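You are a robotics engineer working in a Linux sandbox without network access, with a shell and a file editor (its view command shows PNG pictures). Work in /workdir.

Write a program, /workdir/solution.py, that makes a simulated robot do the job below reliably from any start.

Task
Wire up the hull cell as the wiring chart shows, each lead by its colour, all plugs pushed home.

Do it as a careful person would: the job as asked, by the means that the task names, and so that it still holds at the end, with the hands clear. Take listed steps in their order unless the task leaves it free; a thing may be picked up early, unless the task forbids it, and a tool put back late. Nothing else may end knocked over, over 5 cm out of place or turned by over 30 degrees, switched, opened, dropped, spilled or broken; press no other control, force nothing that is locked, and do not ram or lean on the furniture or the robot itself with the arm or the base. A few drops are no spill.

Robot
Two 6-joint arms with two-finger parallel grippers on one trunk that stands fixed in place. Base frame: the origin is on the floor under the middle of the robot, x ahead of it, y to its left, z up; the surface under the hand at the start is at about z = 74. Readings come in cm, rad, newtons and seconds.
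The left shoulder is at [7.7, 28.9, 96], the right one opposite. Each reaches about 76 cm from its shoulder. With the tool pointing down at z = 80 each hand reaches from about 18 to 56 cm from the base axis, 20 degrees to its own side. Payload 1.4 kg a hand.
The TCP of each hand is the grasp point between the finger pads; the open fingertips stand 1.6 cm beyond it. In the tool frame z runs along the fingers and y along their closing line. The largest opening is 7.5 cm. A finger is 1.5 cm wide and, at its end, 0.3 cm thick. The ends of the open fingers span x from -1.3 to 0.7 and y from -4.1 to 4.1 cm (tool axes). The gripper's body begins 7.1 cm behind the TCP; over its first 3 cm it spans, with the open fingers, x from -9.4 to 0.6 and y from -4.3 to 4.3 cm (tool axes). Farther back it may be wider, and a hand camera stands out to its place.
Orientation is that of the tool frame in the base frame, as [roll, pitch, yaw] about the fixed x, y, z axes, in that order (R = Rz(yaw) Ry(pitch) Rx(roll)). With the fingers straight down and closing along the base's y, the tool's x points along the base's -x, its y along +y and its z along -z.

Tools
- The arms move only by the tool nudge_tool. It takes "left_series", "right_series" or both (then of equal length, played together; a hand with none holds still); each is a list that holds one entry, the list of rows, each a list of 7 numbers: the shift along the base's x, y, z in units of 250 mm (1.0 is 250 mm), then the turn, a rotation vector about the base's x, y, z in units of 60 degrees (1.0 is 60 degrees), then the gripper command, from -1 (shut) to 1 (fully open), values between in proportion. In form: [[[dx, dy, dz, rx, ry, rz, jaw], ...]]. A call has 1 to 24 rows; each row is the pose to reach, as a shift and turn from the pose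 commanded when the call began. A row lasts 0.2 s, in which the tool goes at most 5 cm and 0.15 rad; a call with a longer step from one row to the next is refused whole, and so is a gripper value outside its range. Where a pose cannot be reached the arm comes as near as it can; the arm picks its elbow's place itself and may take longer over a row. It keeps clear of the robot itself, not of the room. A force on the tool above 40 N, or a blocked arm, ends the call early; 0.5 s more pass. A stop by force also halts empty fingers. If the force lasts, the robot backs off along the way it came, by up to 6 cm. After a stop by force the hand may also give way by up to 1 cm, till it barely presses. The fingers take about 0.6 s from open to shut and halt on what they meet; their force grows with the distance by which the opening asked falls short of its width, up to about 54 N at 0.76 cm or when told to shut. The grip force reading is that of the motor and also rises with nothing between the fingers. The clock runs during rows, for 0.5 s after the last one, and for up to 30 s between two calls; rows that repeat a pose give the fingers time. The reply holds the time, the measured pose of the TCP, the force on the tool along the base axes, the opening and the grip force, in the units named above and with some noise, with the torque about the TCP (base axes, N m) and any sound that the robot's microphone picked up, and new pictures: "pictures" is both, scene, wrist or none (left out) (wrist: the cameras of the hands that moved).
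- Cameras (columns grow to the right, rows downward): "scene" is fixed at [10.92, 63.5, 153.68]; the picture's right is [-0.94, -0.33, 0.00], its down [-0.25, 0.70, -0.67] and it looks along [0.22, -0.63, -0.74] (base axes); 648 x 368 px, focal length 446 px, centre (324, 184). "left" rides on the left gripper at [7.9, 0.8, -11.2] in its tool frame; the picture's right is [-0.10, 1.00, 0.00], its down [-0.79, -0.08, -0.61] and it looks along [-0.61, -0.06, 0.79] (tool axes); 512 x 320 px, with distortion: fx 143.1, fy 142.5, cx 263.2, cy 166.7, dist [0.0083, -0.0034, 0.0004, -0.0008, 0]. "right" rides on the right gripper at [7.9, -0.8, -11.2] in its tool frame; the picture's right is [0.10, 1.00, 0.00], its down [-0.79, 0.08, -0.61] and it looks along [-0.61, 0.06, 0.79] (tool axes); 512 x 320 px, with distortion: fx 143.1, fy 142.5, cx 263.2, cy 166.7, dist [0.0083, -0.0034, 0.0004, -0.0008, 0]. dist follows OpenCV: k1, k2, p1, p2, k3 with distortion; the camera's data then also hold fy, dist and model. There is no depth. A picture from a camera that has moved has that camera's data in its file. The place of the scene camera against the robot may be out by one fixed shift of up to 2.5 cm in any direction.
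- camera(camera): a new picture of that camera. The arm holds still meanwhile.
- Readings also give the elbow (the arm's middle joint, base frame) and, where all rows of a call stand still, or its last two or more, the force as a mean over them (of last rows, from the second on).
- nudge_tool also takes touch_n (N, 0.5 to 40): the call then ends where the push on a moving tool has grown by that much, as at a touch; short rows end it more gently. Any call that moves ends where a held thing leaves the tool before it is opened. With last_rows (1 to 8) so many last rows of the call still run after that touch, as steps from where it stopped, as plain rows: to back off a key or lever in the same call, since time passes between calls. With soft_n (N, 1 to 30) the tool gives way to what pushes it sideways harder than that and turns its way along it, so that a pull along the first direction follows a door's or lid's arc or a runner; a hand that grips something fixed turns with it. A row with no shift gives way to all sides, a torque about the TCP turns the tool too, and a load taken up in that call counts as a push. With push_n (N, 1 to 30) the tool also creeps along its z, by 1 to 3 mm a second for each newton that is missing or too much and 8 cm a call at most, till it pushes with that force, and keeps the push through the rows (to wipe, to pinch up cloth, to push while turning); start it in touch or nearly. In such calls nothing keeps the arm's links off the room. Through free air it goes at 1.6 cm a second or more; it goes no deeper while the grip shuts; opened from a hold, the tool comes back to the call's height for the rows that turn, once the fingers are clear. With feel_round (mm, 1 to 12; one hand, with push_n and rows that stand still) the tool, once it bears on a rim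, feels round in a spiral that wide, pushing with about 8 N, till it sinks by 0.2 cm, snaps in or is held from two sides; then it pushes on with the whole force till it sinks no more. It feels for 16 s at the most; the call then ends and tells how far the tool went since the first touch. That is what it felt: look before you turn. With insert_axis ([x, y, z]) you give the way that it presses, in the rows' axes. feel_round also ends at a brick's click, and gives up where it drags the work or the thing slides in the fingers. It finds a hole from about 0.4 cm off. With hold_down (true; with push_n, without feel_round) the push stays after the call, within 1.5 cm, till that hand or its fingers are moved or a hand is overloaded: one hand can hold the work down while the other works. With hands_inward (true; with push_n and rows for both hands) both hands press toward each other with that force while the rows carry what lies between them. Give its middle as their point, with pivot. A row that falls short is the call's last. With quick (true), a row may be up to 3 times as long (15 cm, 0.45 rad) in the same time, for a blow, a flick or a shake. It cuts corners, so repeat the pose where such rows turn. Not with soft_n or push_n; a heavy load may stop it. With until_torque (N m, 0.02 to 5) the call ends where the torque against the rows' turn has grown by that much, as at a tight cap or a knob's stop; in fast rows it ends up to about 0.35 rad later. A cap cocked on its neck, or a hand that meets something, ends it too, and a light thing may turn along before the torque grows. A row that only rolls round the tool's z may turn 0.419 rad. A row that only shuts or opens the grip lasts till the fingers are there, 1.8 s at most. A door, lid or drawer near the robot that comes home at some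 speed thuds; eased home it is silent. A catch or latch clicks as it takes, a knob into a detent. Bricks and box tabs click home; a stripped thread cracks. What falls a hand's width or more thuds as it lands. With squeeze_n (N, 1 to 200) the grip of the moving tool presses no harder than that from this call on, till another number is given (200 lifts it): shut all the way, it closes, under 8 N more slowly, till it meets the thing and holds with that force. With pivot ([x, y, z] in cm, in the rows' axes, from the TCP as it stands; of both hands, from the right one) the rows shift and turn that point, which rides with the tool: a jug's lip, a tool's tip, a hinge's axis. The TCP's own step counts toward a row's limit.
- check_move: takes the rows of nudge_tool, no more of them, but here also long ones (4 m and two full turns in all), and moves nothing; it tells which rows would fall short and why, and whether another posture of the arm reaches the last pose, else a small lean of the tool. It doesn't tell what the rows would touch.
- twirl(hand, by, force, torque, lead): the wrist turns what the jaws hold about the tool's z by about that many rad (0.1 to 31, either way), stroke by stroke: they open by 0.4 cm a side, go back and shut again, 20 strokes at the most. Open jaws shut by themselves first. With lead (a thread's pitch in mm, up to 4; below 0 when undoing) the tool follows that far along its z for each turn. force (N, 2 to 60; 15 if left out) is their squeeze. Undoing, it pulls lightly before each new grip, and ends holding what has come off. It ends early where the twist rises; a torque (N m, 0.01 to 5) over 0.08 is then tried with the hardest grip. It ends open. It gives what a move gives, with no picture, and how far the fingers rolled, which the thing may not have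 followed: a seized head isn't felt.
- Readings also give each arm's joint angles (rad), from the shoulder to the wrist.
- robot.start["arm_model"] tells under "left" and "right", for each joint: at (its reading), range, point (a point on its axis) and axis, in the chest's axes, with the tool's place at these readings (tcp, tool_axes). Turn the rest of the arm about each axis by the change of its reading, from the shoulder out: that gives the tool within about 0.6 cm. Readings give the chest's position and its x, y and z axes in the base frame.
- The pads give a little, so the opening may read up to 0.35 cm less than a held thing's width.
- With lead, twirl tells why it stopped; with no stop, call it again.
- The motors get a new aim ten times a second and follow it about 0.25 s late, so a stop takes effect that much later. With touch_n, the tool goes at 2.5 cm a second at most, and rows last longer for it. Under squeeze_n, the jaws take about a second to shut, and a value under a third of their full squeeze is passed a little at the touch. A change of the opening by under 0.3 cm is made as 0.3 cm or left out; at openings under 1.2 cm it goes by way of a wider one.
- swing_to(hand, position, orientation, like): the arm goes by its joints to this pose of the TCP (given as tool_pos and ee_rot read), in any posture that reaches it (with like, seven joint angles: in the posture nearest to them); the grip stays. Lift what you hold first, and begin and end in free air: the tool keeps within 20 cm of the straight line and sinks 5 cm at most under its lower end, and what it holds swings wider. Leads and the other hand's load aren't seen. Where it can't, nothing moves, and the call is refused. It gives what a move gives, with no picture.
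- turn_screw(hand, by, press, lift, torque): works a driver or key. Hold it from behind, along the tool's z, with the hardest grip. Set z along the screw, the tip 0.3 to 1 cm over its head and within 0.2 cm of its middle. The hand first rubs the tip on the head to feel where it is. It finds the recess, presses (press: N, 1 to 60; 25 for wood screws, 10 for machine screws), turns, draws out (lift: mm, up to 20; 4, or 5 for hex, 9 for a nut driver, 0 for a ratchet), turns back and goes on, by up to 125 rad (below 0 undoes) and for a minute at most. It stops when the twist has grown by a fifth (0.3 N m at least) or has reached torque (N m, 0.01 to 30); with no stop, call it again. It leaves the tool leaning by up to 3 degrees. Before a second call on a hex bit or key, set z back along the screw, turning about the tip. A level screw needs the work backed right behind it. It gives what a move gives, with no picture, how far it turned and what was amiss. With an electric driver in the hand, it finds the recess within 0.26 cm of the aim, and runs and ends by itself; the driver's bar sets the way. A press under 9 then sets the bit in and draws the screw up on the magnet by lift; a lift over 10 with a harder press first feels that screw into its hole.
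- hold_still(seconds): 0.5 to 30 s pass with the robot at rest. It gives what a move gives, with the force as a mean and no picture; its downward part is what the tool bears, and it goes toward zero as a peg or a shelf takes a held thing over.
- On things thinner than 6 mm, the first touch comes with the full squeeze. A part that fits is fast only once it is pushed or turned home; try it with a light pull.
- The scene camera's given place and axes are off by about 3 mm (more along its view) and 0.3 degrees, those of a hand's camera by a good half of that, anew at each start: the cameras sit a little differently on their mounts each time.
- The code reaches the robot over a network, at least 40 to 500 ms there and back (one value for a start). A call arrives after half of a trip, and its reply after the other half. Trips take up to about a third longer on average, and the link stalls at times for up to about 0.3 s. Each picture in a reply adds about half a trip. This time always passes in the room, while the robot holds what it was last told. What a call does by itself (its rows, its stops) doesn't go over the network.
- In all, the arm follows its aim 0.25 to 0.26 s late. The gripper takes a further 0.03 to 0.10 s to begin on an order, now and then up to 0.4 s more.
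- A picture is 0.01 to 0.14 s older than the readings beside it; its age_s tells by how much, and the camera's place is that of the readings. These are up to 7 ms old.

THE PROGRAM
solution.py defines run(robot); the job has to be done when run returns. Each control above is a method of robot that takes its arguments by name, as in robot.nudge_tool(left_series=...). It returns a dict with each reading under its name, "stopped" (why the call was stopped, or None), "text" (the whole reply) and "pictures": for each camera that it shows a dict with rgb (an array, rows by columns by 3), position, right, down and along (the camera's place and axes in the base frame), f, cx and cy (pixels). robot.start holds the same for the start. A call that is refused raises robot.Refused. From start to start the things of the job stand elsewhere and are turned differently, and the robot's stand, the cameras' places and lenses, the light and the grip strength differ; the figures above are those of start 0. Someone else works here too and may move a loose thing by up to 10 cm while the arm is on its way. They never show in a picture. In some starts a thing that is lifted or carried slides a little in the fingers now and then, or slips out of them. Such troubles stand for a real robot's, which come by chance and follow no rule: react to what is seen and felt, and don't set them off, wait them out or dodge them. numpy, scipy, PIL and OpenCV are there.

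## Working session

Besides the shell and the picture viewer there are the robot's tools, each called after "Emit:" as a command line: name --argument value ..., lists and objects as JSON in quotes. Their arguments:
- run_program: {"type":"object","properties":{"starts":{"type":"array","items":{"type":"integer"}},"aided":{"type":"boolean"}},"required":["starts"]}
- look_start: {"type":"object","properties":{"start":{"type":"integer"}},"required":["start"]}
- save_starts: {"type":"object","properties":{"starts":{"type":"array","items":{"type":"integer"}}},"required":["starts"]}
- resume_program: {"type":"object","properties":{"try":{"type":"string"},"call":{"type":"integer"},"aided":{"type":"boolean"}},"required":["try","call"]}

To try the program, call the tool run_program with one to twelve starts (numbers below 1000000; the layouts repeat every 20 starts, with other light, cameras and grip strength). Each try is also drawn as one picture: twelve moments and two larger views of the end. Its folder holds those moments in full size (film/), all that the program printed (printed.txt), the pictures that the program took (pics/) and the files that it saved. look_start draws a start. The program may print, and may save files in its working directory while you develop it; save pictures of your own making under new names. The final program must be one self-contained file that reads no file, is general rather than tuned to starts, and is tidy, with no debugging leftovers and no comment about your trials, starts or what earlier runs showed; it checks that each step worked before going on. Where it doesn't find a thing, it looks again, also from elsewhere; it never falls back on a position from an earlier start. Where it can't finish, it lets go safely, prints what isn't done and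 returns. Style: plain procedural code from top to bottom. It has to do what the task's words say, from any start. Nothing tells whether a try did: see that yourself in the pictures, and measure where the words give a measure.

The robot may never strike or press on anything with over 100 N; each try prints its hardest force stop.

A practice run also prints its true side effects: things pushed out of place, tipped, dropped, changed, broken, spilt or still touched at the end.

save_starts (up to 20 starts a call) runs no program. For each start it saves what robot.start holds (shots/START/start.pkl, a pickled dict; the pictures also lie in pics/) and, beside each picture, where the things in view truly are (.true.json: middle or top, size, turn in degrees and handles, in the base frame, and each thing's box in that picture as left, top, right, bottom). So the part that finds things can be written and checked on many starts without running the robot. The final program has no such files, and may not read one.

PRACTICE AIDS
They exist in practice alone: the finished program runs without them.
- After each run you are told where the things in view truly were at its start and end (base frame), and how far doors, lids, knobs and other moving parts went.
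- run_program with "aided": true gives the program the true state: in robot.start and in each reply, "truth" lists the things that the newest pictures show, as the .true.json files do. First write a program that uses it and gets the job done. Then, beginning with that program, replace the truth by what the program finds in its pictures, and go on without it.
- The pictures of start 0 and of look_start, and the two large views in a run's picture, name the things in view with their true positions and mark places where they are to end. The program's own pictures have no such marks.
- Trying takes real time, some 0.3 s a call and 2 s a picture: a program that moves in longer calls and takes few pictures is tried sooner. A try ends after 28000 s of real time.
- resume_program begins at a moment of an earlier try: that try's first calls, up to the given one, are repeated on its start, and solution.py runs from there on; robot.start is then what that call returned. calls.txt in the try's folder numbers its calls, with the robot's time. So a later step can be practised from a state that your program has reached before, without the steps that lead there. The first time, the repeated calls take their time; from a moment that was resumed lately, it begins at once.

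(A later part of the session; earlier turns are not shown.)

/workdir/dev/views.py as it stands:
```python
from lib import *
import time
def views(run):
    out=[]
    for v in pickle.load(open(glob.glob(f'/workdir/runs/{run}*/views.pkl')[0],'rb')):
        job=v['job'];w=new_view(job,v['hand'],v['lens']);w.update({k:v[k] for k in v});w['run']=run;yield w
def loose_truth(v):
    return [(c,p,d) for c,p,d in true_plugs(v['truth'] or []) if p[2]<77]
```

Emit:
run_program --starts '[10,4,14,6]' --aided true

```text
start 10: the program ran to its end; ended at 316 s after 182 calls; force stops 10, the hardest at 48 N; side effects: hc red lead a is still touched; picture: runs/028_start10/film.png
truly, at the start (base frame, cm): red lead middle [33.7, 8.1, 74.3]; red plug middle [34.7, 35.8, 74.7], turned 37.0 degrees; red plug middle [32.7, -19.5, 74.7], turned 94.0 degrees; yellow lead middle [35.3, 0.1, 74.4]; yellow plug middle [31.5, 19.4, 74.7], turned -115.0 degrees; yellow plug middle [37.0, -19.5, 74.7], turned 43.0 degrees; black lead middle [49.6, 10.4, 74.3]; black plug middle [44.9, 33.6, 74.7], turned 81.0 degrees; black plug middle [54.1, -12.9, 74.7], turned 90.0 degrees; blue lead middle [44.8, -1.1, 74.3]; blue plug middle [45.5, 22.6, 74.7], turned 92.0 degrees; blue plug middle [44.3, -24.7, 74.7], turned 92.0 degrees; hull cell middle [57.6, 1.9, 81.1], turned -80.0 degrees; rectifier middle [61.5, 22.9, 79.1], turned -84.0 degrees; green specimen middle [43.5, 46.0, 75.2], turned 58.0 degrees; ammeter middle [63.5, -16.0, 80.4], turned -92.0 degrees
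truly, at the end (base frame, cm): red lead middle [30.5, 1.2, 74.8]; red plug middle [39.0, 21.4, 77.9], turned -18.0 degrees; red plug middle [33.3, -25.8, 74.7], turned 170.0 degrees; yellow lead middle [32.2, 0.0, 74.4]; yellow plug middle [31.2, 19.2, 74.7], turned 135.0 degrees; yellow plug middle [37.0, -19.0, 74.7], turned 57.0 degrees; black lead middle [43.8, 11.9, 74.3]; black plug middle [44.0, 34.6, 74.7], turned 163.0 degrees; black plug middle [52.9, -9.5, 74.7], turned 81.0 degrees; blue lead middle [42.4, -1.2, 74.3]; blue plug middle [38.3, 22.2, 74.7], turned 105.0 degrees; blue plug middle [44.3, -24.7, 74.7], turned 88.0 degrees; rectifier middle [50.4, 23.5, 79.2], turned -109.0 degrees; green specimen middle [43.5, 46.0, 75.2], turned 58.0 degrees; green specimen middle [50.5, 46.0, 75.2], turned -53.0 degrees; hull cell middle [57.6, 1.9, 81.1], turned -80.0 degrees

start 4: the program ran to its end; ended at 547 s after 267 calls; force stops 0; side effects: hc red lead a is still touched; hc red lead a does not stay where it was left; picture: runs/028_start4/film.png
truly, at the start (base frame, cm): red lead middle [29.8, 2.4, 74.3]; red plug middle [31.4, 30.1, 74.7], turned 61.0 degrees; red plug middle [28.1, -25.2, 74.7], turned 94.0 degrees; yellow lead middle [38.3, -7.0, 74.3]; yellow plug middle [40.3, 12.6, 74.7], turned 117.0 degrees; yellow plug middle [36.5, -26.6, 74.7], turned 94.0 degrees; black lead middle [42.0, 7.0, 74.3]; black plug middle [42.2, 30.7, 74.7], turned 71.0 degrees; black plug middle [41.7, -16.7, 74.7], turned 83.0 degrees; blue lead middle [45.2, -4.1, 74.3]; blue plug middle [48.7, 19.4, 74.7], turned 86.0 degrees; blue plug middle [41.9, -27.5, 74.7], turned 84.0 degrees; hull cell middle [59.0, 0.7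, 81.1], turned -88.0 degrees; ammeter middle [62.0, -17.0, 80.4], turned -81.0 degrees; rectifier middle [62.8, 22.4, 79.1], turned -81.0 degrees; green specimen middle [43.5, 46.0, 75.2], turned 58.0 degrees
truly, at the end (base frame, cm): red lead middle [27.6, 1.5, 74.6]; red plug middle [37.7, 21.0, 77.7], turned -20.0 degrees; red plug middle [27.9, -25.7, 74.7], turned 153.0 degrees; yellow lead middle [37.5, -7.0, 74.3]; yellow plug middle [36.6, 12.7, 74.7], turned 110.0 degrees; yellow plug middle [36.5, -26.6, 74.7], turned 86.0 degrees; black lead middle [39.3, 7.0, 74.3]; black plug middle [41.0, 29.9, 74.7], turned 23.0 degrees; black plug middle [41.7, -16.6, 74.7], turned 88.0 degrees; blue lead middle [41.5, -2.9, 74.3]; blue plug middle [38.3, 20.6, 74.7], turned 66.0 degrees; blue plug middle [42.2, -26.4, 74.7], turned 84.0 degrees; rectifier middle [49.1, 23.9, 79.1], turned -107.0 degrees; green specimen middle [43.5, 46.0, 75.2], turned 58.0 degrees; green specimen middle [50.5, 46.0, 75.2], turned -53.0 degrees; hull cell middle [59.0, 0.7, 81.1], turned -88.0 degrees

start 14: the program ran to its end; ended at 572 s after 275 calls; force stops 2, the hardest at 40 N; side effects: hc red lead a is still touched; picture: runs/028_start14/film.png
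truly, at the start (base frame, cm): red lead middle [25.4, 23.2, 74.3]; red plug middle [23.4, 50.9, 74.7], turned 68.0 degrees; red plug middle [27.2, -4.4, 74.7], turned 102.0 degrees; yellow lead middle [31.0, 7.0, 74.3]; yellow plug middle [30.6, 26.7, 74.7], turned 124.0 degrees; yellow plug middle [31.6, -12.7, 74.7], turned 101.0 degrees; black lead middle [33.5, 13.2, 74.3]; black plug middle [30.7, 36.7, 74.7], turned 78.0 degrees; black plug middle [36.1, -10.4, 74.7], turned 90.0 degrees; blue lead middle [38.1, 17.3, 74.3]; blue plug middle [35.3, 40.8, 74.7], turned 101.0 degrees; blue plug middle [41.0, -6.3, 74.7], turned 99.0 degrees; rectifier middle [55.3, 31.3, 79.1], turned -89.0 degrees; ammeter middle [55.5, -7.2, 80.4], turned -98.0 degrees; hull cell middle [54.8, 11.3, 81.1], turned -88.0 degrees; green specimen middle [38.5, 56.0, 75.2], turned 58.0 degrees
truly, at the end (base frame, cm): red lead middle [23.0, 12.1, 74.7]; red plug middle [40.1, 25.7, 78.8], turned -1.0 degrees; red plug middle [28.3, -9.3, 74.7], turned -160.0 degrees; yellow lead middle [31.2, 7.0, 74.3]; yellow plug middle [30.9, 26.7, 74.7], turned 118.0 degrees; yellow plug middle [31.6, -12.7, 74.7], turned 95.0 degrees; black lead middle [33.5, 13.2, 74.3]; black plug middle [30.7, 36.7, 74.7], turned 80.0 degrees; black plug middle [36.1, -10.4, 74.7], turned 92.0 degrees; blue lead middle [38.1, 17.3, 74.3]; blue plug middle [35.3, 40.8, 74.7], turned 101.0 degrees; blue plug middle [41.0, -6.3, 74.7], turned 99.0 degrees; rectifier middle [55.3, 31.3, 79.1], turned -89.0 degrees; hull cell middle [54.8, 11.3, 81.1], turned -88.0 degrees; green specimen middle [38.5, 56.0, 75.2], turned 58.0 degrees; green specimen middle [45.5, 56.0, 75.2], turned -53.0 degrees

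start 6: the program ran to its end; ended at 716 s after 314 calls; force stops 0; side effects: hc red lead a is still touched; picture: runs/028_start6/film.png
truly, at the start (base frame, cm): red lead middle [27.2, -9.8, 74.3]; red plug middle [28.2, 17.9, 74.7], turned 62.0 degrees; red plug middle [26.1, -37.5, 74.7], turned 96.0 degrees; yellow lead middle [31.2, -8.0, 74.3]; yellow plug middle [31.6, 11.7, 74.7], turned 122.0 degrees; yellow plug middle [31.0, -27.7, 74.7], turned 99.0 degrees; black lead middle [37.0, 1.2, 74.3]; black plug middle [35.2, 24.8, 74.7], turned 76.0 degrees; black plug middle [38.5, -22.5, 74.7], turned 87.0 degrees; blue lead middle [44.5, -13.6, 74.3]; blue plug middle [43.5, 10.1, 74.7], turned 97.0 degrees; blue plug middle [45.7, -37.3, 74.7], turned 95.0 degrees; ammeter middle [58.8, -27.6, 80.4], turned -81.0 degrees; rectifier middle [57.1, 11.4, 79.1], turned -80.0 degrees; hull cell middle [59.1, -10.0, 81.1], turned -86.0 degrees; green specimen middle [38.5, 36.0, 75.2], turned 58.0 degrees
truly, at the end (base frame, cm): red lead middle [30.3, -13.7, 74.9]; red plug middle [47.0, 5.3, 78.5], turned 0.0 degrees; red plug middle [25.2, -39.9, 74.7], turned 131.0 degrees; yellow lead middle [31.3, -8.0, 74.3]; yellow plug middle [31.6, 11.7, 74.7], turned 112.0 degrees; yellow plug middle [31.0, -27.7, 74.7], turned 96.0 degrees; black lead middle [37.0, 1.2, 74.3]; black plug middle [35.2, 24.8, 74.7], turned 79.0 degrees; black plug middle [38.5, -22.5, 74.7], turned 89.0 degrees; blue lead middle [44.6, -13.5, 74.3]; blue plug middle [45.5, 10.0, 74.7], turned 76.0 degrees; blue plug middle [45.7, -37.2, 74.7], turned 89.0 degrees; rectifier middle [57.0, 11.3, 79.1], turned -81.0 degrees; hull cell middle [59.1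, -10.0, 81.1], turned -86.0 degrees; thread guard middle [30.0, 51.5, 75.0], turned 180.0 degrees; black specimen middle [38.5, 42.0, 75.2], turned -90.0 degrees
```

```bash
cd /workdir; for s in 4 6; do echo == $s; grep -E '\] \* (R|TRIAL|TROUBLE|no hole|entered)' runs/028_start$s/notes.txt | sed -E 's/ +/ /g; s/\* //; s/(\.[0-9])[0-9]( |\])/\1\2/g;s/(\.[0-9])[0-9]( |\])/\1\2/g' | cut -c1-135 | head -72; done
```

```text
== 4
[62] TRIAL 0 down 0 0 pitch error was -0.88
[67] entered 0 [-1.0 0.0 0.0] [-0.3 0.1 0.2]
[69] R in W [ 9.6 0.3 3.2 0.0 0.1 -0.0] pin [-0.2 0.1 0.2] true -1 [-0.2 0.0 0. ] [-0.1 0.0 0.1 ] [62.8, 22.4]
[71] R sweep 0 0 W [ 2.1 1.1 1.5 -0.0 -0.0 -0.0] pin [-0.2 0.2 0.1] true -1 [-0.2 0.0 0. ] [-0.1 0.0 0.1 ] [62.8, 22.4]
[73] R sweep 0 2 W [ 4.8 -1.0 1.9 0.0 0.1 0.0] pin [-0.2 0.3 0.1] true -1 [-0.2 -0.0 0. ] [-0.1 -0.1 0. ] [62.8, 22.4]
[75] R sweep 0 4 W [ 4.9 -0.4 1.4 -0.0 0.1 0.0] pin [-0.2 0.3 0.1] true -1 [-0.3 -0.1 0. ] [-0.0 -0.2 0. ] [62.8, 22.4]
[77] R sweep 0 0 W [ 1.3 2.5 0.4 0.0 0.0 -0.1] pin [-0.3 0.1 0.1] true -1 [-0.2 0.0 0. ] [-0.1 0.0 0.1 ] [62.8, 22.4]
[79] R sweep 0 -2 W [ 2.3 1.6 -0.0 -0.0 -0.0 -0.1] pin [-0.3 0.1 0.1] true -1 [-0.2 0.1 0. ] [-0.0 0.1 0.1 ] [62.8, 22.4]
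[81] R sweep 0 -4 W [ 2.1 1.4 1.8 -0.0 0.0 -0.2] pin [-0.3 0.1 0.1] true -1 [-0.2 0.1 0. ] [-0.0 0.3 0.1 ] [62.8, 22.4]
[83] R sweep 0 0 W [ 4.5 -0.5 1.8 0. 0.0 0.0] pin [-0.2 0.3 0.1] true -1 [-0.3 0.0 0. ] [-0.1 0.0 0. ] [62.8, 22.4]
[85] R sweep 3 0 W [ 6.1 -0.9 1.2 0.0 0.1 -0.0] pin [-0.3 0.0 0.1] true -3 [-0.3 0.0 0.1 ] [-0.1 0.0 0.3 ] [62.8, 22.4]
[87] R sweep 6 0 W [ 7.4 -1.3 2.1 0.0 0.4 -0. ] pin [-0.3 0.1 0.1] true -5 [-0.3 0.0 0.2 ] [-0.1 0.0 0.4 ] [62.8, 22.4]
[89] R sweep 0 0 W [ 2.3 1.0 0.0 -0.0 -0.0 -0.0] pin [-0.3 0.3 0.0] true 0 [-0.3 0.0 0. ] [-0.1 0.0 0. ] [62.8, 22.4]
[91] R sweep -3 0 W [ 1.7 1.4 0.1 -0.0 -0.2 -0.0] pin [-0.3 0.3 0.0] true 3 [-0.3 0.0 -0.1 ] [-0.1 0.0 -0.2 ] [62.8, 22.4]
[93] R sweep -6 0 W [ 1.2 2.0 -0.5 -0.1 -0.4 -0.1] pin [-0.3 0.3 0.1] true 5 [-0.3 0.0 -0.2 ] [-0.1 0.0 -0.4 ] [62.8, 22.4]
[95] R sweep 0 0 W [ 4.5 0.1 2.8 -0.0 0.2 -0.0] pin [-0.3 0.0 0.1] true 0 [-0.3 0.0 0. ] [-0.2 0.1 0. ] [62.8, 22.4]
[96] R down 14 W [11.4 -0.9 -2.2 -0.0 -0.0 -0.0] pin [-0.1 0.2 0.1] 
[97] R down 17 W [14.9 -0.7 -5.5 0.0 -0.0 0.0] pin [-0.0 0.2 0.1] 
[99] R down 20 W [12.6 1.9 -5.5 -0.0 0.0 -0.1] pin [0.3 0.2 0.0] SNAP true -1 [0.1 0.1 0. ] [0.3 0.1 0. ] [62.9, 22.4]
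[100] R pull 0 W [ 2.7 -0.2 -2.1 0.0 -0.0 0.0] pin [0.2 0.3 0.0] 
[102] R pull 8 W [-0.5 -1.2 -5.4 0.0 -0.0 0.0] pin [-0.0 0.0 -0.1] 
[103] TROUBLE the arm was stopped: stopped in row 12 (left hand): the arm was blocked; the commanded pose is now the measured one
[112] TRIAL 1 closed 0 0 pitch error was -0.92
[118] entered 1 [-0.6 -0.1 0.1 ] [-0.3 -0.0 0.2]
[120] R in W [ 9.8 -0.8 2.2 0.0 0.1 0.0] pin [-0.2 -0.0 0.2] true -1 [-0.3 0.0 0.1 ] [-0.1 0.0 0.1 ] [62.8, 22.4]
[121] R closed 14 W [ 9.2 1.7 -3.9 -0.1 0.0 -0.1 ] pin [-0.2 0.1 0.1] 
[122] R closed 17 W [12.6 0.0 -3.7 -0.0 0.0 -0.0] pin [-0.1 0.0 0.1] 
[124] R closed 20 W [13.2 0.3 -7.0 0.0 -0.0 -0. ] pin [0.1 0.0 0.0] SNAP true 0 [0.1 0.1 0. ] [0.4 0.1 0. ] [62.8, 22.4]
[125] R pull 0 W [-0.3 0.4 -1.0 -0.0 -0.1 -0.0] pin [0.1 0.1 0.0] 
[127] R pull 8 W [-1.8 -0.2 -3.8 -0.0 -0.0 -0. ] pin [-0.1 -0.1 -0.0] 
[128] TROUBLE the arm was stopped: stopped in row 12 (left hand): the arm was blocked; the commanded pose is now the measured one
[136] TRIAL 2 nodown 0 0 pitch error was 0.23
[143] entered 1 [-1.0 0.2 0.0] [-0.7 0.1 0.2]
[145] R in W [ 5.8 0.5 4.9 0.0 0.2 -0. ] pin [-0.2 0.1 0.2] true -1 [-0.4 0.0 0.1 ] [-0.3 0.1 0.1 ] [62.8, 22.4]
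[146] R nodown 14 W [10. -0.1 3.7 0.0 0.1 -0.0] pin [-0.0 0.1 0.3] 
[147] R nodown 17 W [14.7 0.3 3.0 0.0 0.1 -0.0] pin [-0.0 0.2 0.3] 
[148] R nodown 20 W [12.3 1.2 3.7 -0.0 0.2 -0.0] pin [0.0 0.2 0.3] 
[149] TROUBLE the arm was stopped: stopped in row 8 (left hand): the arm was blocked; the commanded pose is now the measured one
[160] TRIAL 3 down 8 0 pitch error was -0.21
[186] no hole
[194] TRIAL 4 closed 4 0 pitch error was -0.06
[204] entered 3 [-0.5 0.1 0.0] [-0.4 -0.0 0.2]
[206] R in W [11.0 0.0 1.0 -0.0 0.4 0.0] pin [-0.3 -0.0 0.2] true -6 [-0.4 0.0 0.2 ] [-0.3 0.1 0.5 ] [62.8, 22.4]
[207] R closed 14 W [ 9.7 1.7 -2.2 -0.1 0.3 -0.1] pin [-0.3 0.1 0.1] 
[208] R closed 17 W [12.5 -0.9 -5.0 -0.0 0.1 -0.0] pin [-0.3 0.2 0.0] 
[209] R closed 20 W [15.4 0.9 -6.5 -0.0 0.0 -0.1] pin [-0.3 0.1 0.0] 
[210] R closed 23 W [14.1 0.8 -9.5 -0.1 -0.1 -0.1] pin [-0.3 0.1 0.0] 
[212] R closed 26 W [19.7 -0.0 -9.1 -0.0 -0.0 -0.1] pin [-0.2 0.1 0.0] true -5 [-0.4 0.0 0.2 ] [-0.3 0.0 0.4 ] [62.8, 22.4]
[214] R wiggle 0.3 W [17.3 0.1 -5.7 0.0 0.0 -0.0] pin [-0.2 0.0 0.0] 
[216] R wiggle 0.5 W [17.7 -0.7 -5.5 -0.0 0.0 -0.0] pin [-0.2 0.0 0.0] 
[219] R wiggle 0.8 W [15.0 2.8 -5.7 -0.2 -0.0 -0.1] pin [-0.2 0.0 0.0] true -4 [-0.4 0.0 0.2 ] [-0.2 0.0 0.4 ] [62.8, 22.4]
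[220] R pull 0 W [ 5.9 -0.4 -1.3 -0.0 0.1 -0.0] pin [-0.3 0.1 -0. ] 
[222] R pull 8 W [ 0.3 0.2 -5.0 -0.1 0.1 -0.1] pin [-0.7 -0.1 -0.2] 
[224] R pull 12 W [-0.1 -1.0 -5.5 -0.0 -0.3 -0.0] pin [-5.9 -0.0 -4.0] 
[232] TRIAL 5 nodown 0 5 pitch error was 1.48
[246] entered 4 [-1.2 -0. 0.0] [-0.7 0.1 0.1]
[248] R in W [ 9.2 -1.8 1.7 0.0 -0.0 0.1] pin [-0.5 -0.1 0.1] true 0 [-0.6 -0.0 0. ] [-0.3 -0.3 0. ] [62.8, 22.4]
[249] R nodown 14 W [ 8.8 1.5 2.3 -0.0 0.0 -0.0] pin [-0.4 -0.0 0.1] 
[250] R nodown 17 W [12.8 0.0 2.8 -0.0 0.0 0.0] pin [-0.3 -0.0 0.2 ] 
[251] R nodown 20 W [14.0 0.2 3.3 -0.0 0.1 0.0] pin [-0.2 -0.0 0.2] 
[252] R nodown 23 W [17.3 -0.9 3.9 -0.1 0.0 0.0] pin [-0.1 -0.0 0.2] 
[253] TROUBLE the arm was stopped: stopped in row 8 (left hand): the arm was blocked; the commanded pose is now the measured one
[264] TROUBLE the hand didn't get there
[267] TROUBLE there is no clear way
[267] TROUBLE there is no clear way
[267] TROUBLE there is no clear way
[267] TROUBLE there is no clear way
[267] TROUBLE there is no clear way
== 6
[64] TRIAL 0 down 0 0 pitch error was 2.27
[68] entered 0 [-0.9 0.0 -0.0] [-0.2 -0.1 0.1]
[70] R in W [ 8.9 -1.4 1.5 0.1 0.2 0.1] pin [ 0.0 -0.2 0.1] true 0 [-0.4 -0.0 0. ] [-0.1 -0. 0. ] [57.1, 11.4]
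[72] R sweep 0 0 W [ 3.3 -0.6 1.8 0.0 0.1 0.0] pin [-0.0 -0.1 0.0] true -1 [-0.4 -0.0 0. ] [-0.1 -0.1 0.1 ] [57.1, 11.4]
[74] R sweep 0 2 W [ 2.6 -1.2 1.2 0.0 0.0 0.2 ] pin [-0.0 -0.0 0.0] true 0 [-0.4 -0.0 0. ] [-0.1 -0.2 0. ] [57.1, 11.4]
[76] R sweep 0 4 W [ 3.4 -3.6 0.7 0.1 0.1 0.4] pin [-0.0 -0.0 0.0] true -1 [-0.4 -0.1 0. ] [-0.2 -0.3 0.1] [57.1, 11.4]
[78] R sweep 0 0 W [ 2.8 -0.6 1.3 0.0 -0.0 0.0] pin [ 0.0 -0.3 0.0] true -1 [-0.4 -0.0 0. ] [-0.2 -0.0 0. ] [57.1, 11.4]
[80] R sweep 0 -2 W [ 5.1 1.0 1.2 0.0 0.1 -0.0] pin [ 0.0 -0.3 0.0] true 0 [-0.4 0.0 0. ] [-0.2 0.1 0. ] [57.1, 11.4]
[82] R sweep 0 -4 W [ 5.3 1.1 -0.3 -0.0 0.0 -0.0] pin [ 0.0 -0.3 0. ] true 0 [-0.3 0.1 0. ] [-0.1 0.3 0. ] [57.1, 11.4]
[84] R sweep 0 0 W [ 0.8 -2.0 1.6 0.0 -0.1 0.0] pin [-0.1 -0.0 0.0] true -1 [-0.4 -0.0 0. ] [-0.2 -0.0 0.1 ] [57.1, 11.4]
[86] R sweep 3 0 W [ 3.3 -0.1 1.8 -0.0 0.2 -0.0] pin [-0.1 -0.0 0.0] true -3 [-0.4 -0.0 0.1 ] [-0.2 -0.0 0.3 ] [57.1, 11.4]
[88] R sweep 6 0 W [ 8.8 2.5 2.2 -0.0 0.4 0.0] pin [-0.1 -0.0 -0.0] true -5 [-0.4 -0.0 0.2 ] [-0.2 0.0 0.5 ] [57.1, 11.4]
[90] R sweep 0 0 W [ 2.9 -1.8 1.2 0.0 0.0 0.0] pin [-0.0 -0.2 -0.0] true 0 [-0.4 -0.0 0. ] [-0.2 -0.0 0. ] [57.1, 11.4]
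[92] R sweep -3 0 W [ 0.1 -1.8 1.6 0.1 -0.2 0.0] pin [-0.0 -0.3 0. ] true 2 [-0.4 -0.0 -0.1 ] [-0.2 0.0 -0.2 ] [57.1, 11.4]
[94] R sweep -6 0 W [ 1.5 -2.2 -0.5 0.1 -0.5 0.1] pin [-0.0 -0.2 0.0] true 5 [-0.4 -0.0 -0.2 ] [-0.2 -0.0 -0.4 ] [57.1, 11.4]
[96] R sweep 0 0 W [ 3.7 0.2 0.8 -0.0 0.1 -0.0] pin [-0.1 -0.0 0.0] true 0 [-0.4 -0.0 0. ] [-0.2 -0.0 0. ] [57.1, 11.4]
[97] R down 14 W [10.2 -0.3 -3.0 0.0 0.0 0.0] pin [ 0.0 -0.2 -0.0] 
[98] R down 17 W [15.3 0.8 -5.8 0.0 0.0 0. ] pin [ 0.1 -0.3 -0.1] 
[100] R down 20 W [12.4 -3.0 -8.4 0.1 -0.0 0.1] pin [ 0.4 -0.3 -0.1] SNAP true 0 [ 0.0 -0.0 0. ] [0.3 0.0 0. ] [57.1, 11.4]
[101] R pull 0 W [ 3.6 -0.3 -0.9 -0.0 0.0 0.0] pin [ 0.5 -0.2 -0.0] 
[103] R pull 8 W [-3.5 -0.7 -3.9 0.0 -0.1 0.0] pin [ 0.1 0.3 -0.3 ] 
[105] R pull 12 W [-6.1 2.9 -3.5 -0.1 0.0 -0.0] pin [-0.2 0.5 -0.5 ] 
[106] TROUBLE the arm was stopped: stopped in row 12 (right hand): the arm was blocked; the commanded pose is now the measured one
[116] TRIAL 1 closed -8 0 pitch error was 2.19
[142] no hole
[151] TRIAL 2 nodown 0 0 pitch error was 4.42
[166] entered 5 [-1.2 -0.0 0.0] [-0.6 -0.2 0.0]
[168] R in W [ 5.2 -1.0 3.4 0.0 0.1 0.0] pin [-0.2 -0.3 0.0] true -1 [-0.5 -0.1 0. ] [-0.3 -0.1 0.1 ] [57.0, 11.3]
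[169] R nodown 14 W [11.3 0.9 3.7 0.0 0.2 0.0] pin [-0.0 -0.3 0.1 ] 
[170] R nodown 17 W [11.7 -0.3 3.3 0.0 0.2 0.0] pin [ 0.0 -0.4 0.1] 
[171] TROUBLE the arm was stopped: stopped in row 8 (right hand): the arm was blocked; the commanded pose is now the measured one
[181] TRIAL 3 down 4 0 pitch error was 0.70
[189] entered 2 [-0.7 -0.1 -0.0] [-0.5 -0.1 0.1]
[191] R in W [10.6 0.9 1.8 0.0 0.2 0.0] pin [-0.3 -0.1 0.1] true -5 [-0.6 -0.0 0.2 ] [-0.4 -0.1 0.5 ] [57.0, 11.3]
[192] R down 14 W [11.6 -0.4 -4. 0.0 0.0 0.0] pin [-0.4 -0.1 -0.0] 
[193] R down 17 W [13.6 0.0 -6.3 0.1 0.0 0.0] pin [-0.4 -0.2 -0.0] 
[194] R down 20 W [15.9 -1.2 -8.9 0.2 0.0 0.1] pin [-0.3 -0.3 -0.1] 
[195] R down 23 W [ 15.3 -3.3 -12.4 0.2 -0.1 0.1] pin [-0.3 -0.3 -0.2] 
[197] R down 26 W [ 19.4 -2.0 -10.2 0.2 0.1 0.1] pin [-0.2 -0.4 -0.1] true -5 [-0.5 -0.1 0.2] [-0.3 -0.1 0.5 ] [57.0, 11.3]
[199] R wiggle 0.3 W [16.3 -1.2 -7.1 0.2 0.0 0.1 ] pin [-0.1 -0.4 -0.0] 
[201] R wiggle 0.5 W [19.3 0.3 -4.6 0.1 0.2 0.1] pin [-0.0 -0.4 0.0] 
[204] R wiggle 0.8 W [17.3 -4.3 -6.8 0.3 0.0 0.3 ] pin [ 0.0 -0.6 -0.0] true -4 [-0.5 -0.1 0.2] [-0.2 -0.1 0.4 ] [57.0, 11.3]
[205] R pull 0 W [ 4.2 0.8 -1.0 0.1 -0.1 -0.0] pin [-0.3 -0.1 -0.0] 
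[207] R pull 8 W [-0.6 3.3 -4.0 -0.0 0.1 -0.0] pin [-0.7 0.4 -0.3] 
[209] R pull 12 W [-2.1 -2.7 -6.9 0.1 -0.3 0.1] pin [-6.3 -0.0 -4.0] 
[219] TRIAL 4 closed 0 -2.5 pitch error was 1.71
[223] entered 0 [-1.1 0.1 0.0] [-0.3 -0.0 0.1]
[225] R in W [8.4 0.0 1.5 0.1 0.0 0.0] pin [-0.1 -0.1 0.1] true -1 [-0.3 -0.0 0. ] [-0.2 0.0 0.1 ] [57.0, 11.3]
[226] R closed 14 W [ 9.9 -1.4 -1.9 0.0 0.1 0.1 ] pin [-0.1 -0.1 -0. ] 
[227] R closed 17 W [12.3 -0.8 -4.6 0.0 0.0 0.0] pin [-0.0 -0.2 -0.0] 
[229] R closed 20 W [10.3 -2.0 -6.6 0.0 -0.0 0.0] pin [ 0.2 -0.0 -0.1] SNAP true 0 [ 0.2 -0.0 0. ] [0.3 0.0 0. ] [57.0, 11.3]
[230] R pull 0 W [ 3.0 -0.3 -0.1 0.0 0.0 0.1] pin [ 0.3 -0.1 -0.0] 
[232] R pull 8 W [-0.9 2.3 -4.3 -0.0 0.0 -0.1 ] pin [-0.1 0.5 -0.2] 
[234] R pull 12 W [-8.4 1.7 -6.0 -0.2 -0.0 -0.2] pin [-0.5 0.6 -0.5] 
[235] TROUBLE the arm was stopped: stopped in row 11 (right hand): the arm was blocked; the commanded pose is now the measured one
[245] TRIAL 5 nodown 8 0 pitch error was 1.03
[271] no hole
[281] TRIAL 6 down 0 0 pitch error was -20.52
[307] no hole
[314] TROUBLE a pose is out of reach
[314] TROUBLE there is no clear way
[314] TROUBLE there is no clear way
[314] TROUBLE there is no clear way
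[314] TROUBLE there is no clear way
```

```bash
cd /workdir; for s in 10 14; do echo == $s; grep -E '\] \* (R|TRIAL|TROUBLE|no hole|entered)' runs/028_start$s/notes.txt | grep -v -E 'pull|TROUBLE' | sed -E 's/ +/ /g; s/\* //; s/(\.[0-9])[0-9]( |\])/\1\2/g;s/(\.[0-9])[0-9]( |\])/\1\2/g; s/\[[0-9.]+, [0-9.]+\]$//' | cut -c1-125 | head -62; done
```

```text
== 10
[60] TRIAL 0 down 0 0 pitch error was 1.05
[64] entered 0 [-1.3 0.0 0.0] [-0.6 0.1 0.3]
[66] R in W [ 9.6 0.4 1.8 -0.1 0.3 -0.1] pin [-0.4 0.2 0.3] true -1 [-0.3 -0.1 0.1 ] [-0.1 -0.1 0.1 ] 
[68] R sweep 0 0 W [ 0.1 1.1 2.1 -0.1 -0.1 -0.0] pin [-0.5 0.1 0.2] true -1 [-0.3 -0.1 0.1 ] [-0.1 -0.1 0.1 ] 
[70] R sweep 0 2 W [ 3.4 0.2 2.9 -0.0 0.2 -0.0] pin [-0.4 0.3 0.1] true -1 [-0.3 -0.2 0. ] [-0.1 -0.3 0.1 ] 
[72] R sweep 0 4 W [ 4.8 -2.0 2.0 0.0 0.2 0.1] pin [-0.5 0.3 0.1] true -1 [-0.3 -0.2 0. ] [-0.1 -0.4 0.1 ] 
[74] R sweep 0 0 W [ 1.4 2.1 1.3 -0.0 -0. -0.1 ] pin [-0.6 0.1 0.1] true -2 [-0.3 -0.1 0.1 ] [-0.1 -0.1 0.1 ] 
[76] R sweep 0 -2 W [-0.3 1.5 1. -0.0 -0.1 -0.1] pin [-0.6 0.1 0.2 ] true -2 [-0.4 0.0 0.1 ] [-0.1 0.0 0.2 ] 
[78] R sweep 0 -4 W [ 1.8 2.1 1.1 -0.0 -0.0 -0.2 ] pin [-0.6 0.1 0.1] true -1 [-0.4 0.0 0.1 ] [-0.2 0.1 0.1 ] 
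[80] R sweep 0 0 W [ 4. -0.5 1.0 0.0 0.1 0.0] pin [-0.5 0.3 0.1] true -1 [-0.4 -0.0 0.1 ] [-0.2 -0.0 0.1 ] 
[82] R sweep 3 0 W [ 4.7 1.6 1.7 -0.0 0.3 -0.1 ] pin [-0.6 0.1 0.2 ] true -4 [-0.4 -0.0 0.2 ] [-0.2 -0.1 0.3 ] 
[84] R sweep 6 0 W [ 6.6 -1.4 1.9 0.0 0.6 0.0] pin [-0.6 0.1 0.1] true -6 [-0.4 -0.0 0.2 ] [-0.1 -0.1 0.5 ] 
[86] R sweep 0 0 W [ 2.4 1.4 -0.1 -0.1 -0.1 -0.0] pin [-0.5 0.3 0.1 ] true -1 [-0.4 -0.0 0. ] [-0.2 -0.0 0.1 ] 
[88] R sweep -3 0 W [ 1.7 0.0 0.3 0.0 -0.1 -0. ] pin [-0.5 0.3 0.0] true 2 [-0.4 -0.0 -0.1 ] [-0.2 -0.0 -0.2 ] 
[90] R sweep -6 0 W [ 0.5 1.7 -0.5 -0.2 -0.5 -0.1] pin [-0.6 0.3 0.1] true 5 [-0.4 -0.0 -0.2 ] [-0.1 -0.0 -0.4 ] 
[92] R sweep 0 0 W [ 3.2 0.9 3.0 -0.0 0.2 -0.1] pin [-0.6 0.1 0.1] true 0 [-0.4 -0.0 0. ] [-0.2 -0.1 0. ] 
[93] R down 14 W [10.9 -0.6 -2.8 0.0 0.1 0.0] pin [-0.5 0.3 0.0] 
[94] R down 17 W [11.4 1.3 -4.5 -0.1 0.2 -0.0] pin [-0.5 0.3 0.0] 
[95] R down 20 W [13.2 -0.3 -9.5 0.0 0.0 0.1] pin [-0.4 0.4 -0.1] 
[96] R down 23 W [ 12.4 2.5 -10.2 -0.1 -0.1 0.0] pin [-0.3 0.4 -0.2] 
[98] R down 26 W [14.3 1.4 -9.0 -0.1 0.0 0.0] pin [ 0.0 0.5 -0.1] SNAP true 0 [ 0.1 -0.0 0. ] [ 0.4 -0.0 0. ] 
[111] TRIAL 1 closed -4 0 pitch error was 0.38
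[123] entered 4 [-1.1 0.1 0.0] [-0.8 0.2 0.2]
[125] R in W [ 7.4 -0.9 2.6 -0.0 0.1 0.0] pin [-0.6 0.2 0.3] true 3 [-0.4 -0.0 -0.1 ] [-0.2 -0.0 -0.3 ] 
[126] R closed 14 W [ 9.6 1.5 -3.3 -0.0 0. -0.0] pin [-0.7 0.3 0.1 ] 
[127] R closed 17 W [11.0 2.3 -5.6 -0.2 -0.0 -0.1] pin [-0.6 0.4 0.1] 
[128] R closed 20 W [13.4 0. -6.3 -0.0 -0.1 -0.0] pin [-0.6 0.3 0.1] 
[129] R closed 23 W [16.4 -0.5 -9.3 -0.1 -0.1 0.0] pin [-0.6 0.3 0.0] 
[131] R closed 26 W [16.1 2.3 -8.0 -0.2 -0.1 -0.1] pin [-0.5 0.4 0.0] true 3 [-0.4 0.0 -0.1 ] [-0.2 0.0 -0.2 ] 
[133] R wiggle 0.3 W [17.9 0.2 -5.9 -0.1 -0.0 -0.1 ] pin [-0.4 0.4 0.2] 
[135] R wiggle 0.5 W [18.4 1.3 -7.7 -0.2 -0.1 -0.1] pin [-0.4 0.6 0.1] 
[138] R wiggle 0.8 W [15.0 2.4 -4.2 -0.3 -0.0 -0.2] pin [-0.3 0.6 0.2] true 3 [-0.4 0.0 -0.1 ] [-0.1 0.1 -0.2 ] 
== 14
[62] TRIAL 0 down 0 0 pitch error was -0.80
[66] entered 0 [-0.9 -0.0 0.0] [-0.1 -0.0 0.2]
[68] R in W [11.2 -0.7 1.1 0. 0.2 0.0] pin [ 0.0 -0.0 0.2] true -1 [-0.3 0.0 0. ] [-0.1 0.0 0.1 ] 
[70] R sweep 0 0 W [ 4.0 -1.2 -0.2 0.0 -0.0 0.1] pin [-0.0 0.0 0.1] true -1 [-0.3 0.0 0. ] [-0.1 0.0 0.1 ] 
[72] R sweep 0 2 W [ 6.0 -1.0 -0.8 0.0 0.0 0.0] pin [-0.0 0.2 0.1] true -1 [-0.3 -0.0 0. ] [-0.1 -0.0 0.1 ] 
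[74] R sweep 0 4 W [5.1 0.0 1.6 0.0 0.2 0.1] pin [-0.0 0.2 0.1] true -1 [-0.3 -0.0 0. ] [-0.1 -0.1 0. ] 
[76] R sweep 0 0 W [ 4.8 -1.2 -0.9 0.0 0.0 0.0] pin [-0.0 -0.0 0.1] true -1 [-0.3 0.0 0. ] [-0.1 0.0 0.1 ] 
[78] R sweep 0 -2 W [ 3.4 0.8 1.0 -0.0 0. -0.0] pin [-0.1 -0.0 0.1] true -1 [-0.2 0.1 0. ] [-0.0 0.2 0.1 ] 
[80] R sweep 0 -4 W [ 2.2 -0.2 -1.5 -0.0 -0.2 -0.2 ] pin [-0.1 0. 0.1] true -1 [-0.2 0.1 0. ] [-0.0 0.3 0.1 ] 
[82] R sweep 0 0 W [ 4.2 -0.8 1.4 0.0 0.1 0.0] pin [-0.1 0.1 0.1] true -1 [-0.3 0.0 0. ] [-0.1 0.0 0.1 ] 
[84] R sweep 3 0 W [ 5.5 -0.6 2.4 0.0 0.3 0.1 ] pin [-0.1 -0.0 0.1] true -3 [-0.3 0.0 0.1 ] [-0.1 0.0 0.3 ] 
[86] R sweep 6 0 W [ 5.6 -0.6 3.7 0.0 0.6 0.0] pin [-0.1 -0.0 0.0] true -4 [-0.3 0.0 0.2 ] [-0.1 0.0 0.4 ] 
[88] R sweep 0 0 W [ 1.0 1.6 -1.5 -0.0 -0.3 -0.1] pin [-0.2 0.2 -0.0] true 1 [-0.4 0.0 0. ] [-0.2 0.1 0. ] 
[90] R sweep -3 0 W [ 0.7 -0.2 2.6 -0.0 -0.0 -0.0] pin [-0.2 0.2 -0.0] true 4 [-0.5 0.0 -0.1 ] [-0.3 0.1 -0.3 ] 
[92] R sweep -6 0 W [ 5.6 0.1 -5.1 -0.0 -0.2 0.0] pin [-0.2 0.2 0.0] true 5 [-0.5 0.0 -0.2 ] [-0.3 0.1 -0.4 ] 
[94] R sweep 0 0 W [ 6.8 -0.1 0.2 -0.0 0.0 0. ] pin [-0.2 0.0 0.0] true 0 [-0.4 0.0 0. ] [-0.2 0.1 0. ] 
[95] R down 14 W [13.2 -0.1 -2.4 -0.0 0.0 -0.0] pin [0.0 0.0 0.1 ] 
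[97] R down 17 W [ 9.6 0.9 -1.4 -0.0 0.1 -0.0] pin [0.4 0.0 0.0] SNAP true 0 [0.2 0.0 0. ] [0.4 0.1 0. ] 
[110] TRIAL 1 closed 0 5 pitch error was 0.19
[118] entered 2 [-0.6 0.2 -0.0] [-0.2 -0.0 0.1]
[120] R in W [ 8.8 0.2 3.1 -0.0 0.2 0.0] pin [-0.1 0.2 0.2] true 0 [-0.5 -0.1 0. ] [-0.3 -0.3 0. ] 
[121] R closed 14 W [ 9.4 -0.7 -1.8 -0.0 0.1 0.0] pin [-0.1 0.2 0.0] 
[122] R closed 17 W [10.8 0.1 -6.0 -0.0 -0.1 0.1] pin [-0.1 0.2 0.0] 
[123] R closed 20 W [13.7 -2.9 -5.8 0.1 -0.1 0.2] pin [-0.1 0.1 0.0] 
[124] R closed 23 W [16.0 0.7 -9.4 0.1 -0.2 0.1] pin [-0.1 0.1 -0. ] 
[126] R closed 26 W [15.1 0.6 -8.6 -0.0 -0.3 -0. ] pin [-0.0 0.1 0.0] true 0 [-0.5 -0.1 0. ] [-0.3 -0.1 0. ] 
[128] R wiggle 0.3 W [14.7 -0.1 -6.3 -0.0 -0.5 -0.0] pin [0.1 0.0 0.0] 
[130] R wiggle 0.5 W [14.8 -0.1 -4.1 -0.0 -0.2 0.1 ] pin [0.1 0.0 0.0] 
[133] R wiggle 0.8 W [14.7 -2.2 -1.0 0.1 -0.1 0.3] pin [ 0.6 -0.0 0.1 ] SNAP true 0 [ 0.2 -0.0 0. ] [ 0.4 -0.0 0. ] 
[145] TRIAL 2 nodown 8 0 pitch error was -0.87
[171] no hole
[179] TRIAL 3 down 0 0 pitch error was -0.08
[187] entered 2 [-0.8 -0.1 -0.0] [-0.3 -0.0 0.1]
[189] R in W [ 7.1 -1.3 5.7 0.0 0.3 0.1] pin [-0.1 -0.2 0.1] true 0 [-0.5 -0.0 0. ] [-0.3 -0.1 0. ] 
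[190] R down 14 W [10.2 0.9 -0.6 -0.0 0.1 -0.0] pin [-0.1 -0.0 0.1] 
[191] R down 17 W [13.3 -0.8 -7.3 0.1 -0.2 0.1] pin [-0.1 -0.0 0.0] 
[192] R down 20 W [15.0 0.7 -7.2 -0.0 -0.1 -0.0] pin [-0.0 -0.0 0.0] 
[193] R down 23 W [17.1 0.6 -9.9 0. -0.2 -0. ] pin [-0.0 -0.0 -0.0] 
[195] R down 26 W [19.0 0.2 -9.0 -0. -0.1 0.0] pin [ 0.0 -0.0 0.0] true 1 [-0.3 -0.0 0. ] [-0.1 -0.1 -0.1 ] 
[197] R wiggle 0.3 W [18.5 -0.5 -7.3 0.0 -0.2 0.1] pin [ 0.1 -0.0 0.0] 
[199] R wiggle 0.5 W [14.6 1.3 -6.2 -0.1 -0.2 -0.0] pin [ 0.1 -0.1 0.0] 
[202] R wiggle 0.8 W [14.1 -1.1 -0.6 0.0 0. 0.0] pin [ 0.5 -0.2 0.0] SNAP true 1 [ 0.2 -0.0 0. ] [ 0.4 -0.0 -0.1 ] 
[214] TRIAL 4 closed 0 0 pitch error was -1.12
[222] entered 2 [-1.1 0.0 0.2 ] [-0.6 -0.1 0.2]
[224] R in W [ 2.8 0.1 5.4 -0.0 0.1 -0.0] pin [-0.1 -0.1 0.3 ] true 0 [-0.5 -0.0 0. ] [-0.3 -0.1 0. ] 
[225] R closed 14 W [ 9.2 -0.2 0.6 -0. 0.2 0.0] pin [-0.0 -0.1 0.2] 
[226] R closed 17 W [12.2 1.1 -6.0 -0.0 -0.1 -0.0] pin [-0.0 -0.1 0.1] 
[227] R closed 20 W [12.2 -0.7 -4.9 0.0 -0.1 0.0] pin [ 0. -0.1 0.1] 
[228] R closed 23 W [ 17.1 -1.1 -10.1 0.0 -0.2 0.1] pin [ 0.0 -0.1 0.1 ] 
[230] R closed 26 W [16.6 1.1 -8.6 0.0 -0.2 0.0] pin [ 0.1 -0.2 0.0] true 1 [-0.2 -0.0 0. ] [ 0. -0.0 -0.1 ] 
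[233] R wiggle 0.3 W [12.3 -1.5 -1.1 0.0 0.0 0.1] pin [ 0.5 -0.2 0.1] SNAP true 1 [ 0.2 -0.0 0. ] [ 0.4 -0.0 -0.1 ] 
[245] TRIAL 5 nodown 0 2.5 pitch error was -2.10
[251] entered 1 [-0.3 -0.0 0.1] [-0.0 0.0 0.3 ]
[253] R in W [ 9.7 -0.9 3.6 0.0 0.3 0.1] pin [-0.0 -0.0 0.3] true 0 [-0.5 -0.1 0. ] [-0.3 -0.2 0. ] 
[254] R nodown 14 W [11.0 -0.2 2.5 0.0 0.1 0.0] pin [-0.0 0.0 0.3] 
[255] R nodown 17 W [12.2 1.4 3.9 -0.0 0.3 -0.0] pin [0.0 0. 0.4 ] 
[256] R nodown 20 W [15.0 -1.0 4.3 0.0 0.2 0.1] pin [ 0.0 -0.1 0.4] 
[267] TRIAL 6 down -4 0 pitch error was -10.70
```

```bash
cd /workdir/dev; cat u3.py; python u3.py 027_start2 027_start3 027_start7 027_start10 | tail -30 | cut -c1-200
```

```text
from views import *
import collections,lib
S=collections.Counter();miss=[];fp=[];t0=time.time();n=0
N=[];lib.note=lambda *a:N.append(a) if a[0]=='plug' else 0
def why(c,p):return ' '.join('%.2f/%.2f/%.2f'%(a[3],a[4] or 0,a[5] or 0) for a in N if a[1]==c and np.linalg.norm(a[2][:2]-p[:2])<3)
def det(v):
    N.clear()
    job=v['job'];job["loose"]=[];job["decoys"]=[];note_plugs(job,v);return job['loose']
for run in sys.argv[1:]:
    for v in views(run):
        job=v['job']
        if len(job['found'])<3 or v['n']<=31 or job['arms'][v['hand']]['held'] or v['tool'][2,3]<80:continue
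        found=det(v);v=without_shadows(v);T=loose_truth(v);n+=1
        for c,p,d in T:
            r=np.linalg.norm(p-v['camera'][:3,3])
            if not in_sight(job,v,p[None],34)[0]:continue
            f=[q for q in found if q['colour']==c and np.linalg.norm(q['pose'][:2,3]-p[:2])<1.5+r/20]
            S[c,'near' if r<24 else 'far',bool(f)]+=1
            if not f:miss.append((v,c,p,r));print('miss',run[4:],v['n'],c,round(r),why(c,p)) if r<30 else 0
        for q in found:
            if not any(c==q['colour'] and np.linalg.norm(q['pose'][:2,3]-p[:2])<1.5+q['range']/20 for c,p,d in T):fp.append((v,q['colour'],q['pose'][:3,3],q['range'],q['pose']));S[q['colour'],'fp']+=1;print('fp',run[4:],v['n'],q['colour'],round(q['range']),q['pose'][:2,3],why(q['colour'],q['pose'][:3,3]))
print(sorted(S.items()),n,(time.time()-t0)/n)
def pic(v,c,p,r,f=None):
    px=pixels_of(v,p).astype(int)
    return label(draw(v,outlines(v,f,plug_shape()) if f is not None else [],[px],box=(px[0]-32,px[1]-24,px[0]+32,px[1]+24),s=3),'%s %d %s r%d'%(v['run'][9:],v['n'],c,r))
def thin(L):
    out=[]
    for m in L:
        if sum(o[0]['run']==m[0]['run'] and o[1]==m[1] and np.linalg.norm(o[2]-m[2])<2 and (o[3]<24)==(m[3]<24) for o in out)<2:out.append(m)
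    return out
if miss:sheet([pic(*m) for m in thin(sorted(miss,key=lambda m:m[3]))[:42]],7,'/workdir/tmp/a.png')
if fp:sheet([pic(*m) for m in thin(fp)[:42]],7,'/workdir/tmp/b.png')
fp start10 453 black 26 [42.93 34.67] 0.93/0.74/1.00
fp start10 453 red 22 [36.87 22.61] 0.79/0.53/0.51
fp start10 457 black 22 [41.81 32.66] 0.94/0.60/0.77
fp start10 457 red 27 [35.7  20.83] 0.91/0.85/0.34
fp start10 462 black 24 [39.55 18.1 ] 0.85/0.64/0.39
fp start10 462 black 24 [41.82 24.36] 0.98/0.68/0.48
fp start10 462 black 24 [40.98 34.45] 0.85/0.88/0.35
fp start10 462 red 23 [35.88 22.51] 0.77/0.85/0.38
fp start10 465 black 27 [42.1  34.63] 0.91/0.74/1.00
fp start10 465 red 23 [36.49 22.85] 0.73/0.82/0.33
fp start10 468 black 29 [43.27 35.48] 0.91/0.76/1.00 1.06/0.84/1.00
fp start10 468 red 23 [37.25 23.48] 0.93/0.78/0.31
fp start10 471 red 23 [36.59 21.69] 0.77/0.82/0.33
fp start10 474 black 30 [43.3 35.1] 0.94/0.80/0.98 1.01/0.85/0.89
fp start10 474 red 23 [37.49 23.27] 0.93/0.82/0.31
fp start10 484 black 32 [40.43 16.07] 0.84/0.56/0.32
fp start10 484 black 24 [41.65 32.27] 1.02/0.62/1.00
fp start10 484 red 29 [35.76 20.55] 0.93/0.85/0.28
fp start10 488 black 24 [42.05 32.84] 0.94/0.68/1.00
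fp start10 488 red 26 [36.39 21.34] 1.00/0.81/0.51
fp start10 491 black 34 [33.58 60.82] 0.99/0.53/0.35
fp start10 491 black 24 [41.92 32.92] 0.98/0.76/0.99
fp start10 491 red 26 [36.4  21.32] 0.90/0.84/0.45
fp start10 494 red 26 [36.48 23.46] 0.87/0.89/0.26
fp start10 496 black 27 [42.75 34.95] 1.00/0.84/1.00
fp start10 502 black 24 [46.59 39.09] 0.83/0.60/0.72
fp start10 507 black 24 [ 25.8  -35.87] 0.85/0.58/0.35
fp start10 512 black 28 [44.84 39.8 ] 0.94/0.83/0.83
fp start10 520 black 22 [45.63 39.38] 1.01/0.84/0.85
[(('black', 'far', False), 11), (('black', 'far', True), 18), (('black', 'fp'), 28), (('black', 'near', False), 1), (('black', 'near', True), 19), (('blue', 'far', False), 2), (('blue', 'far', True), 
```

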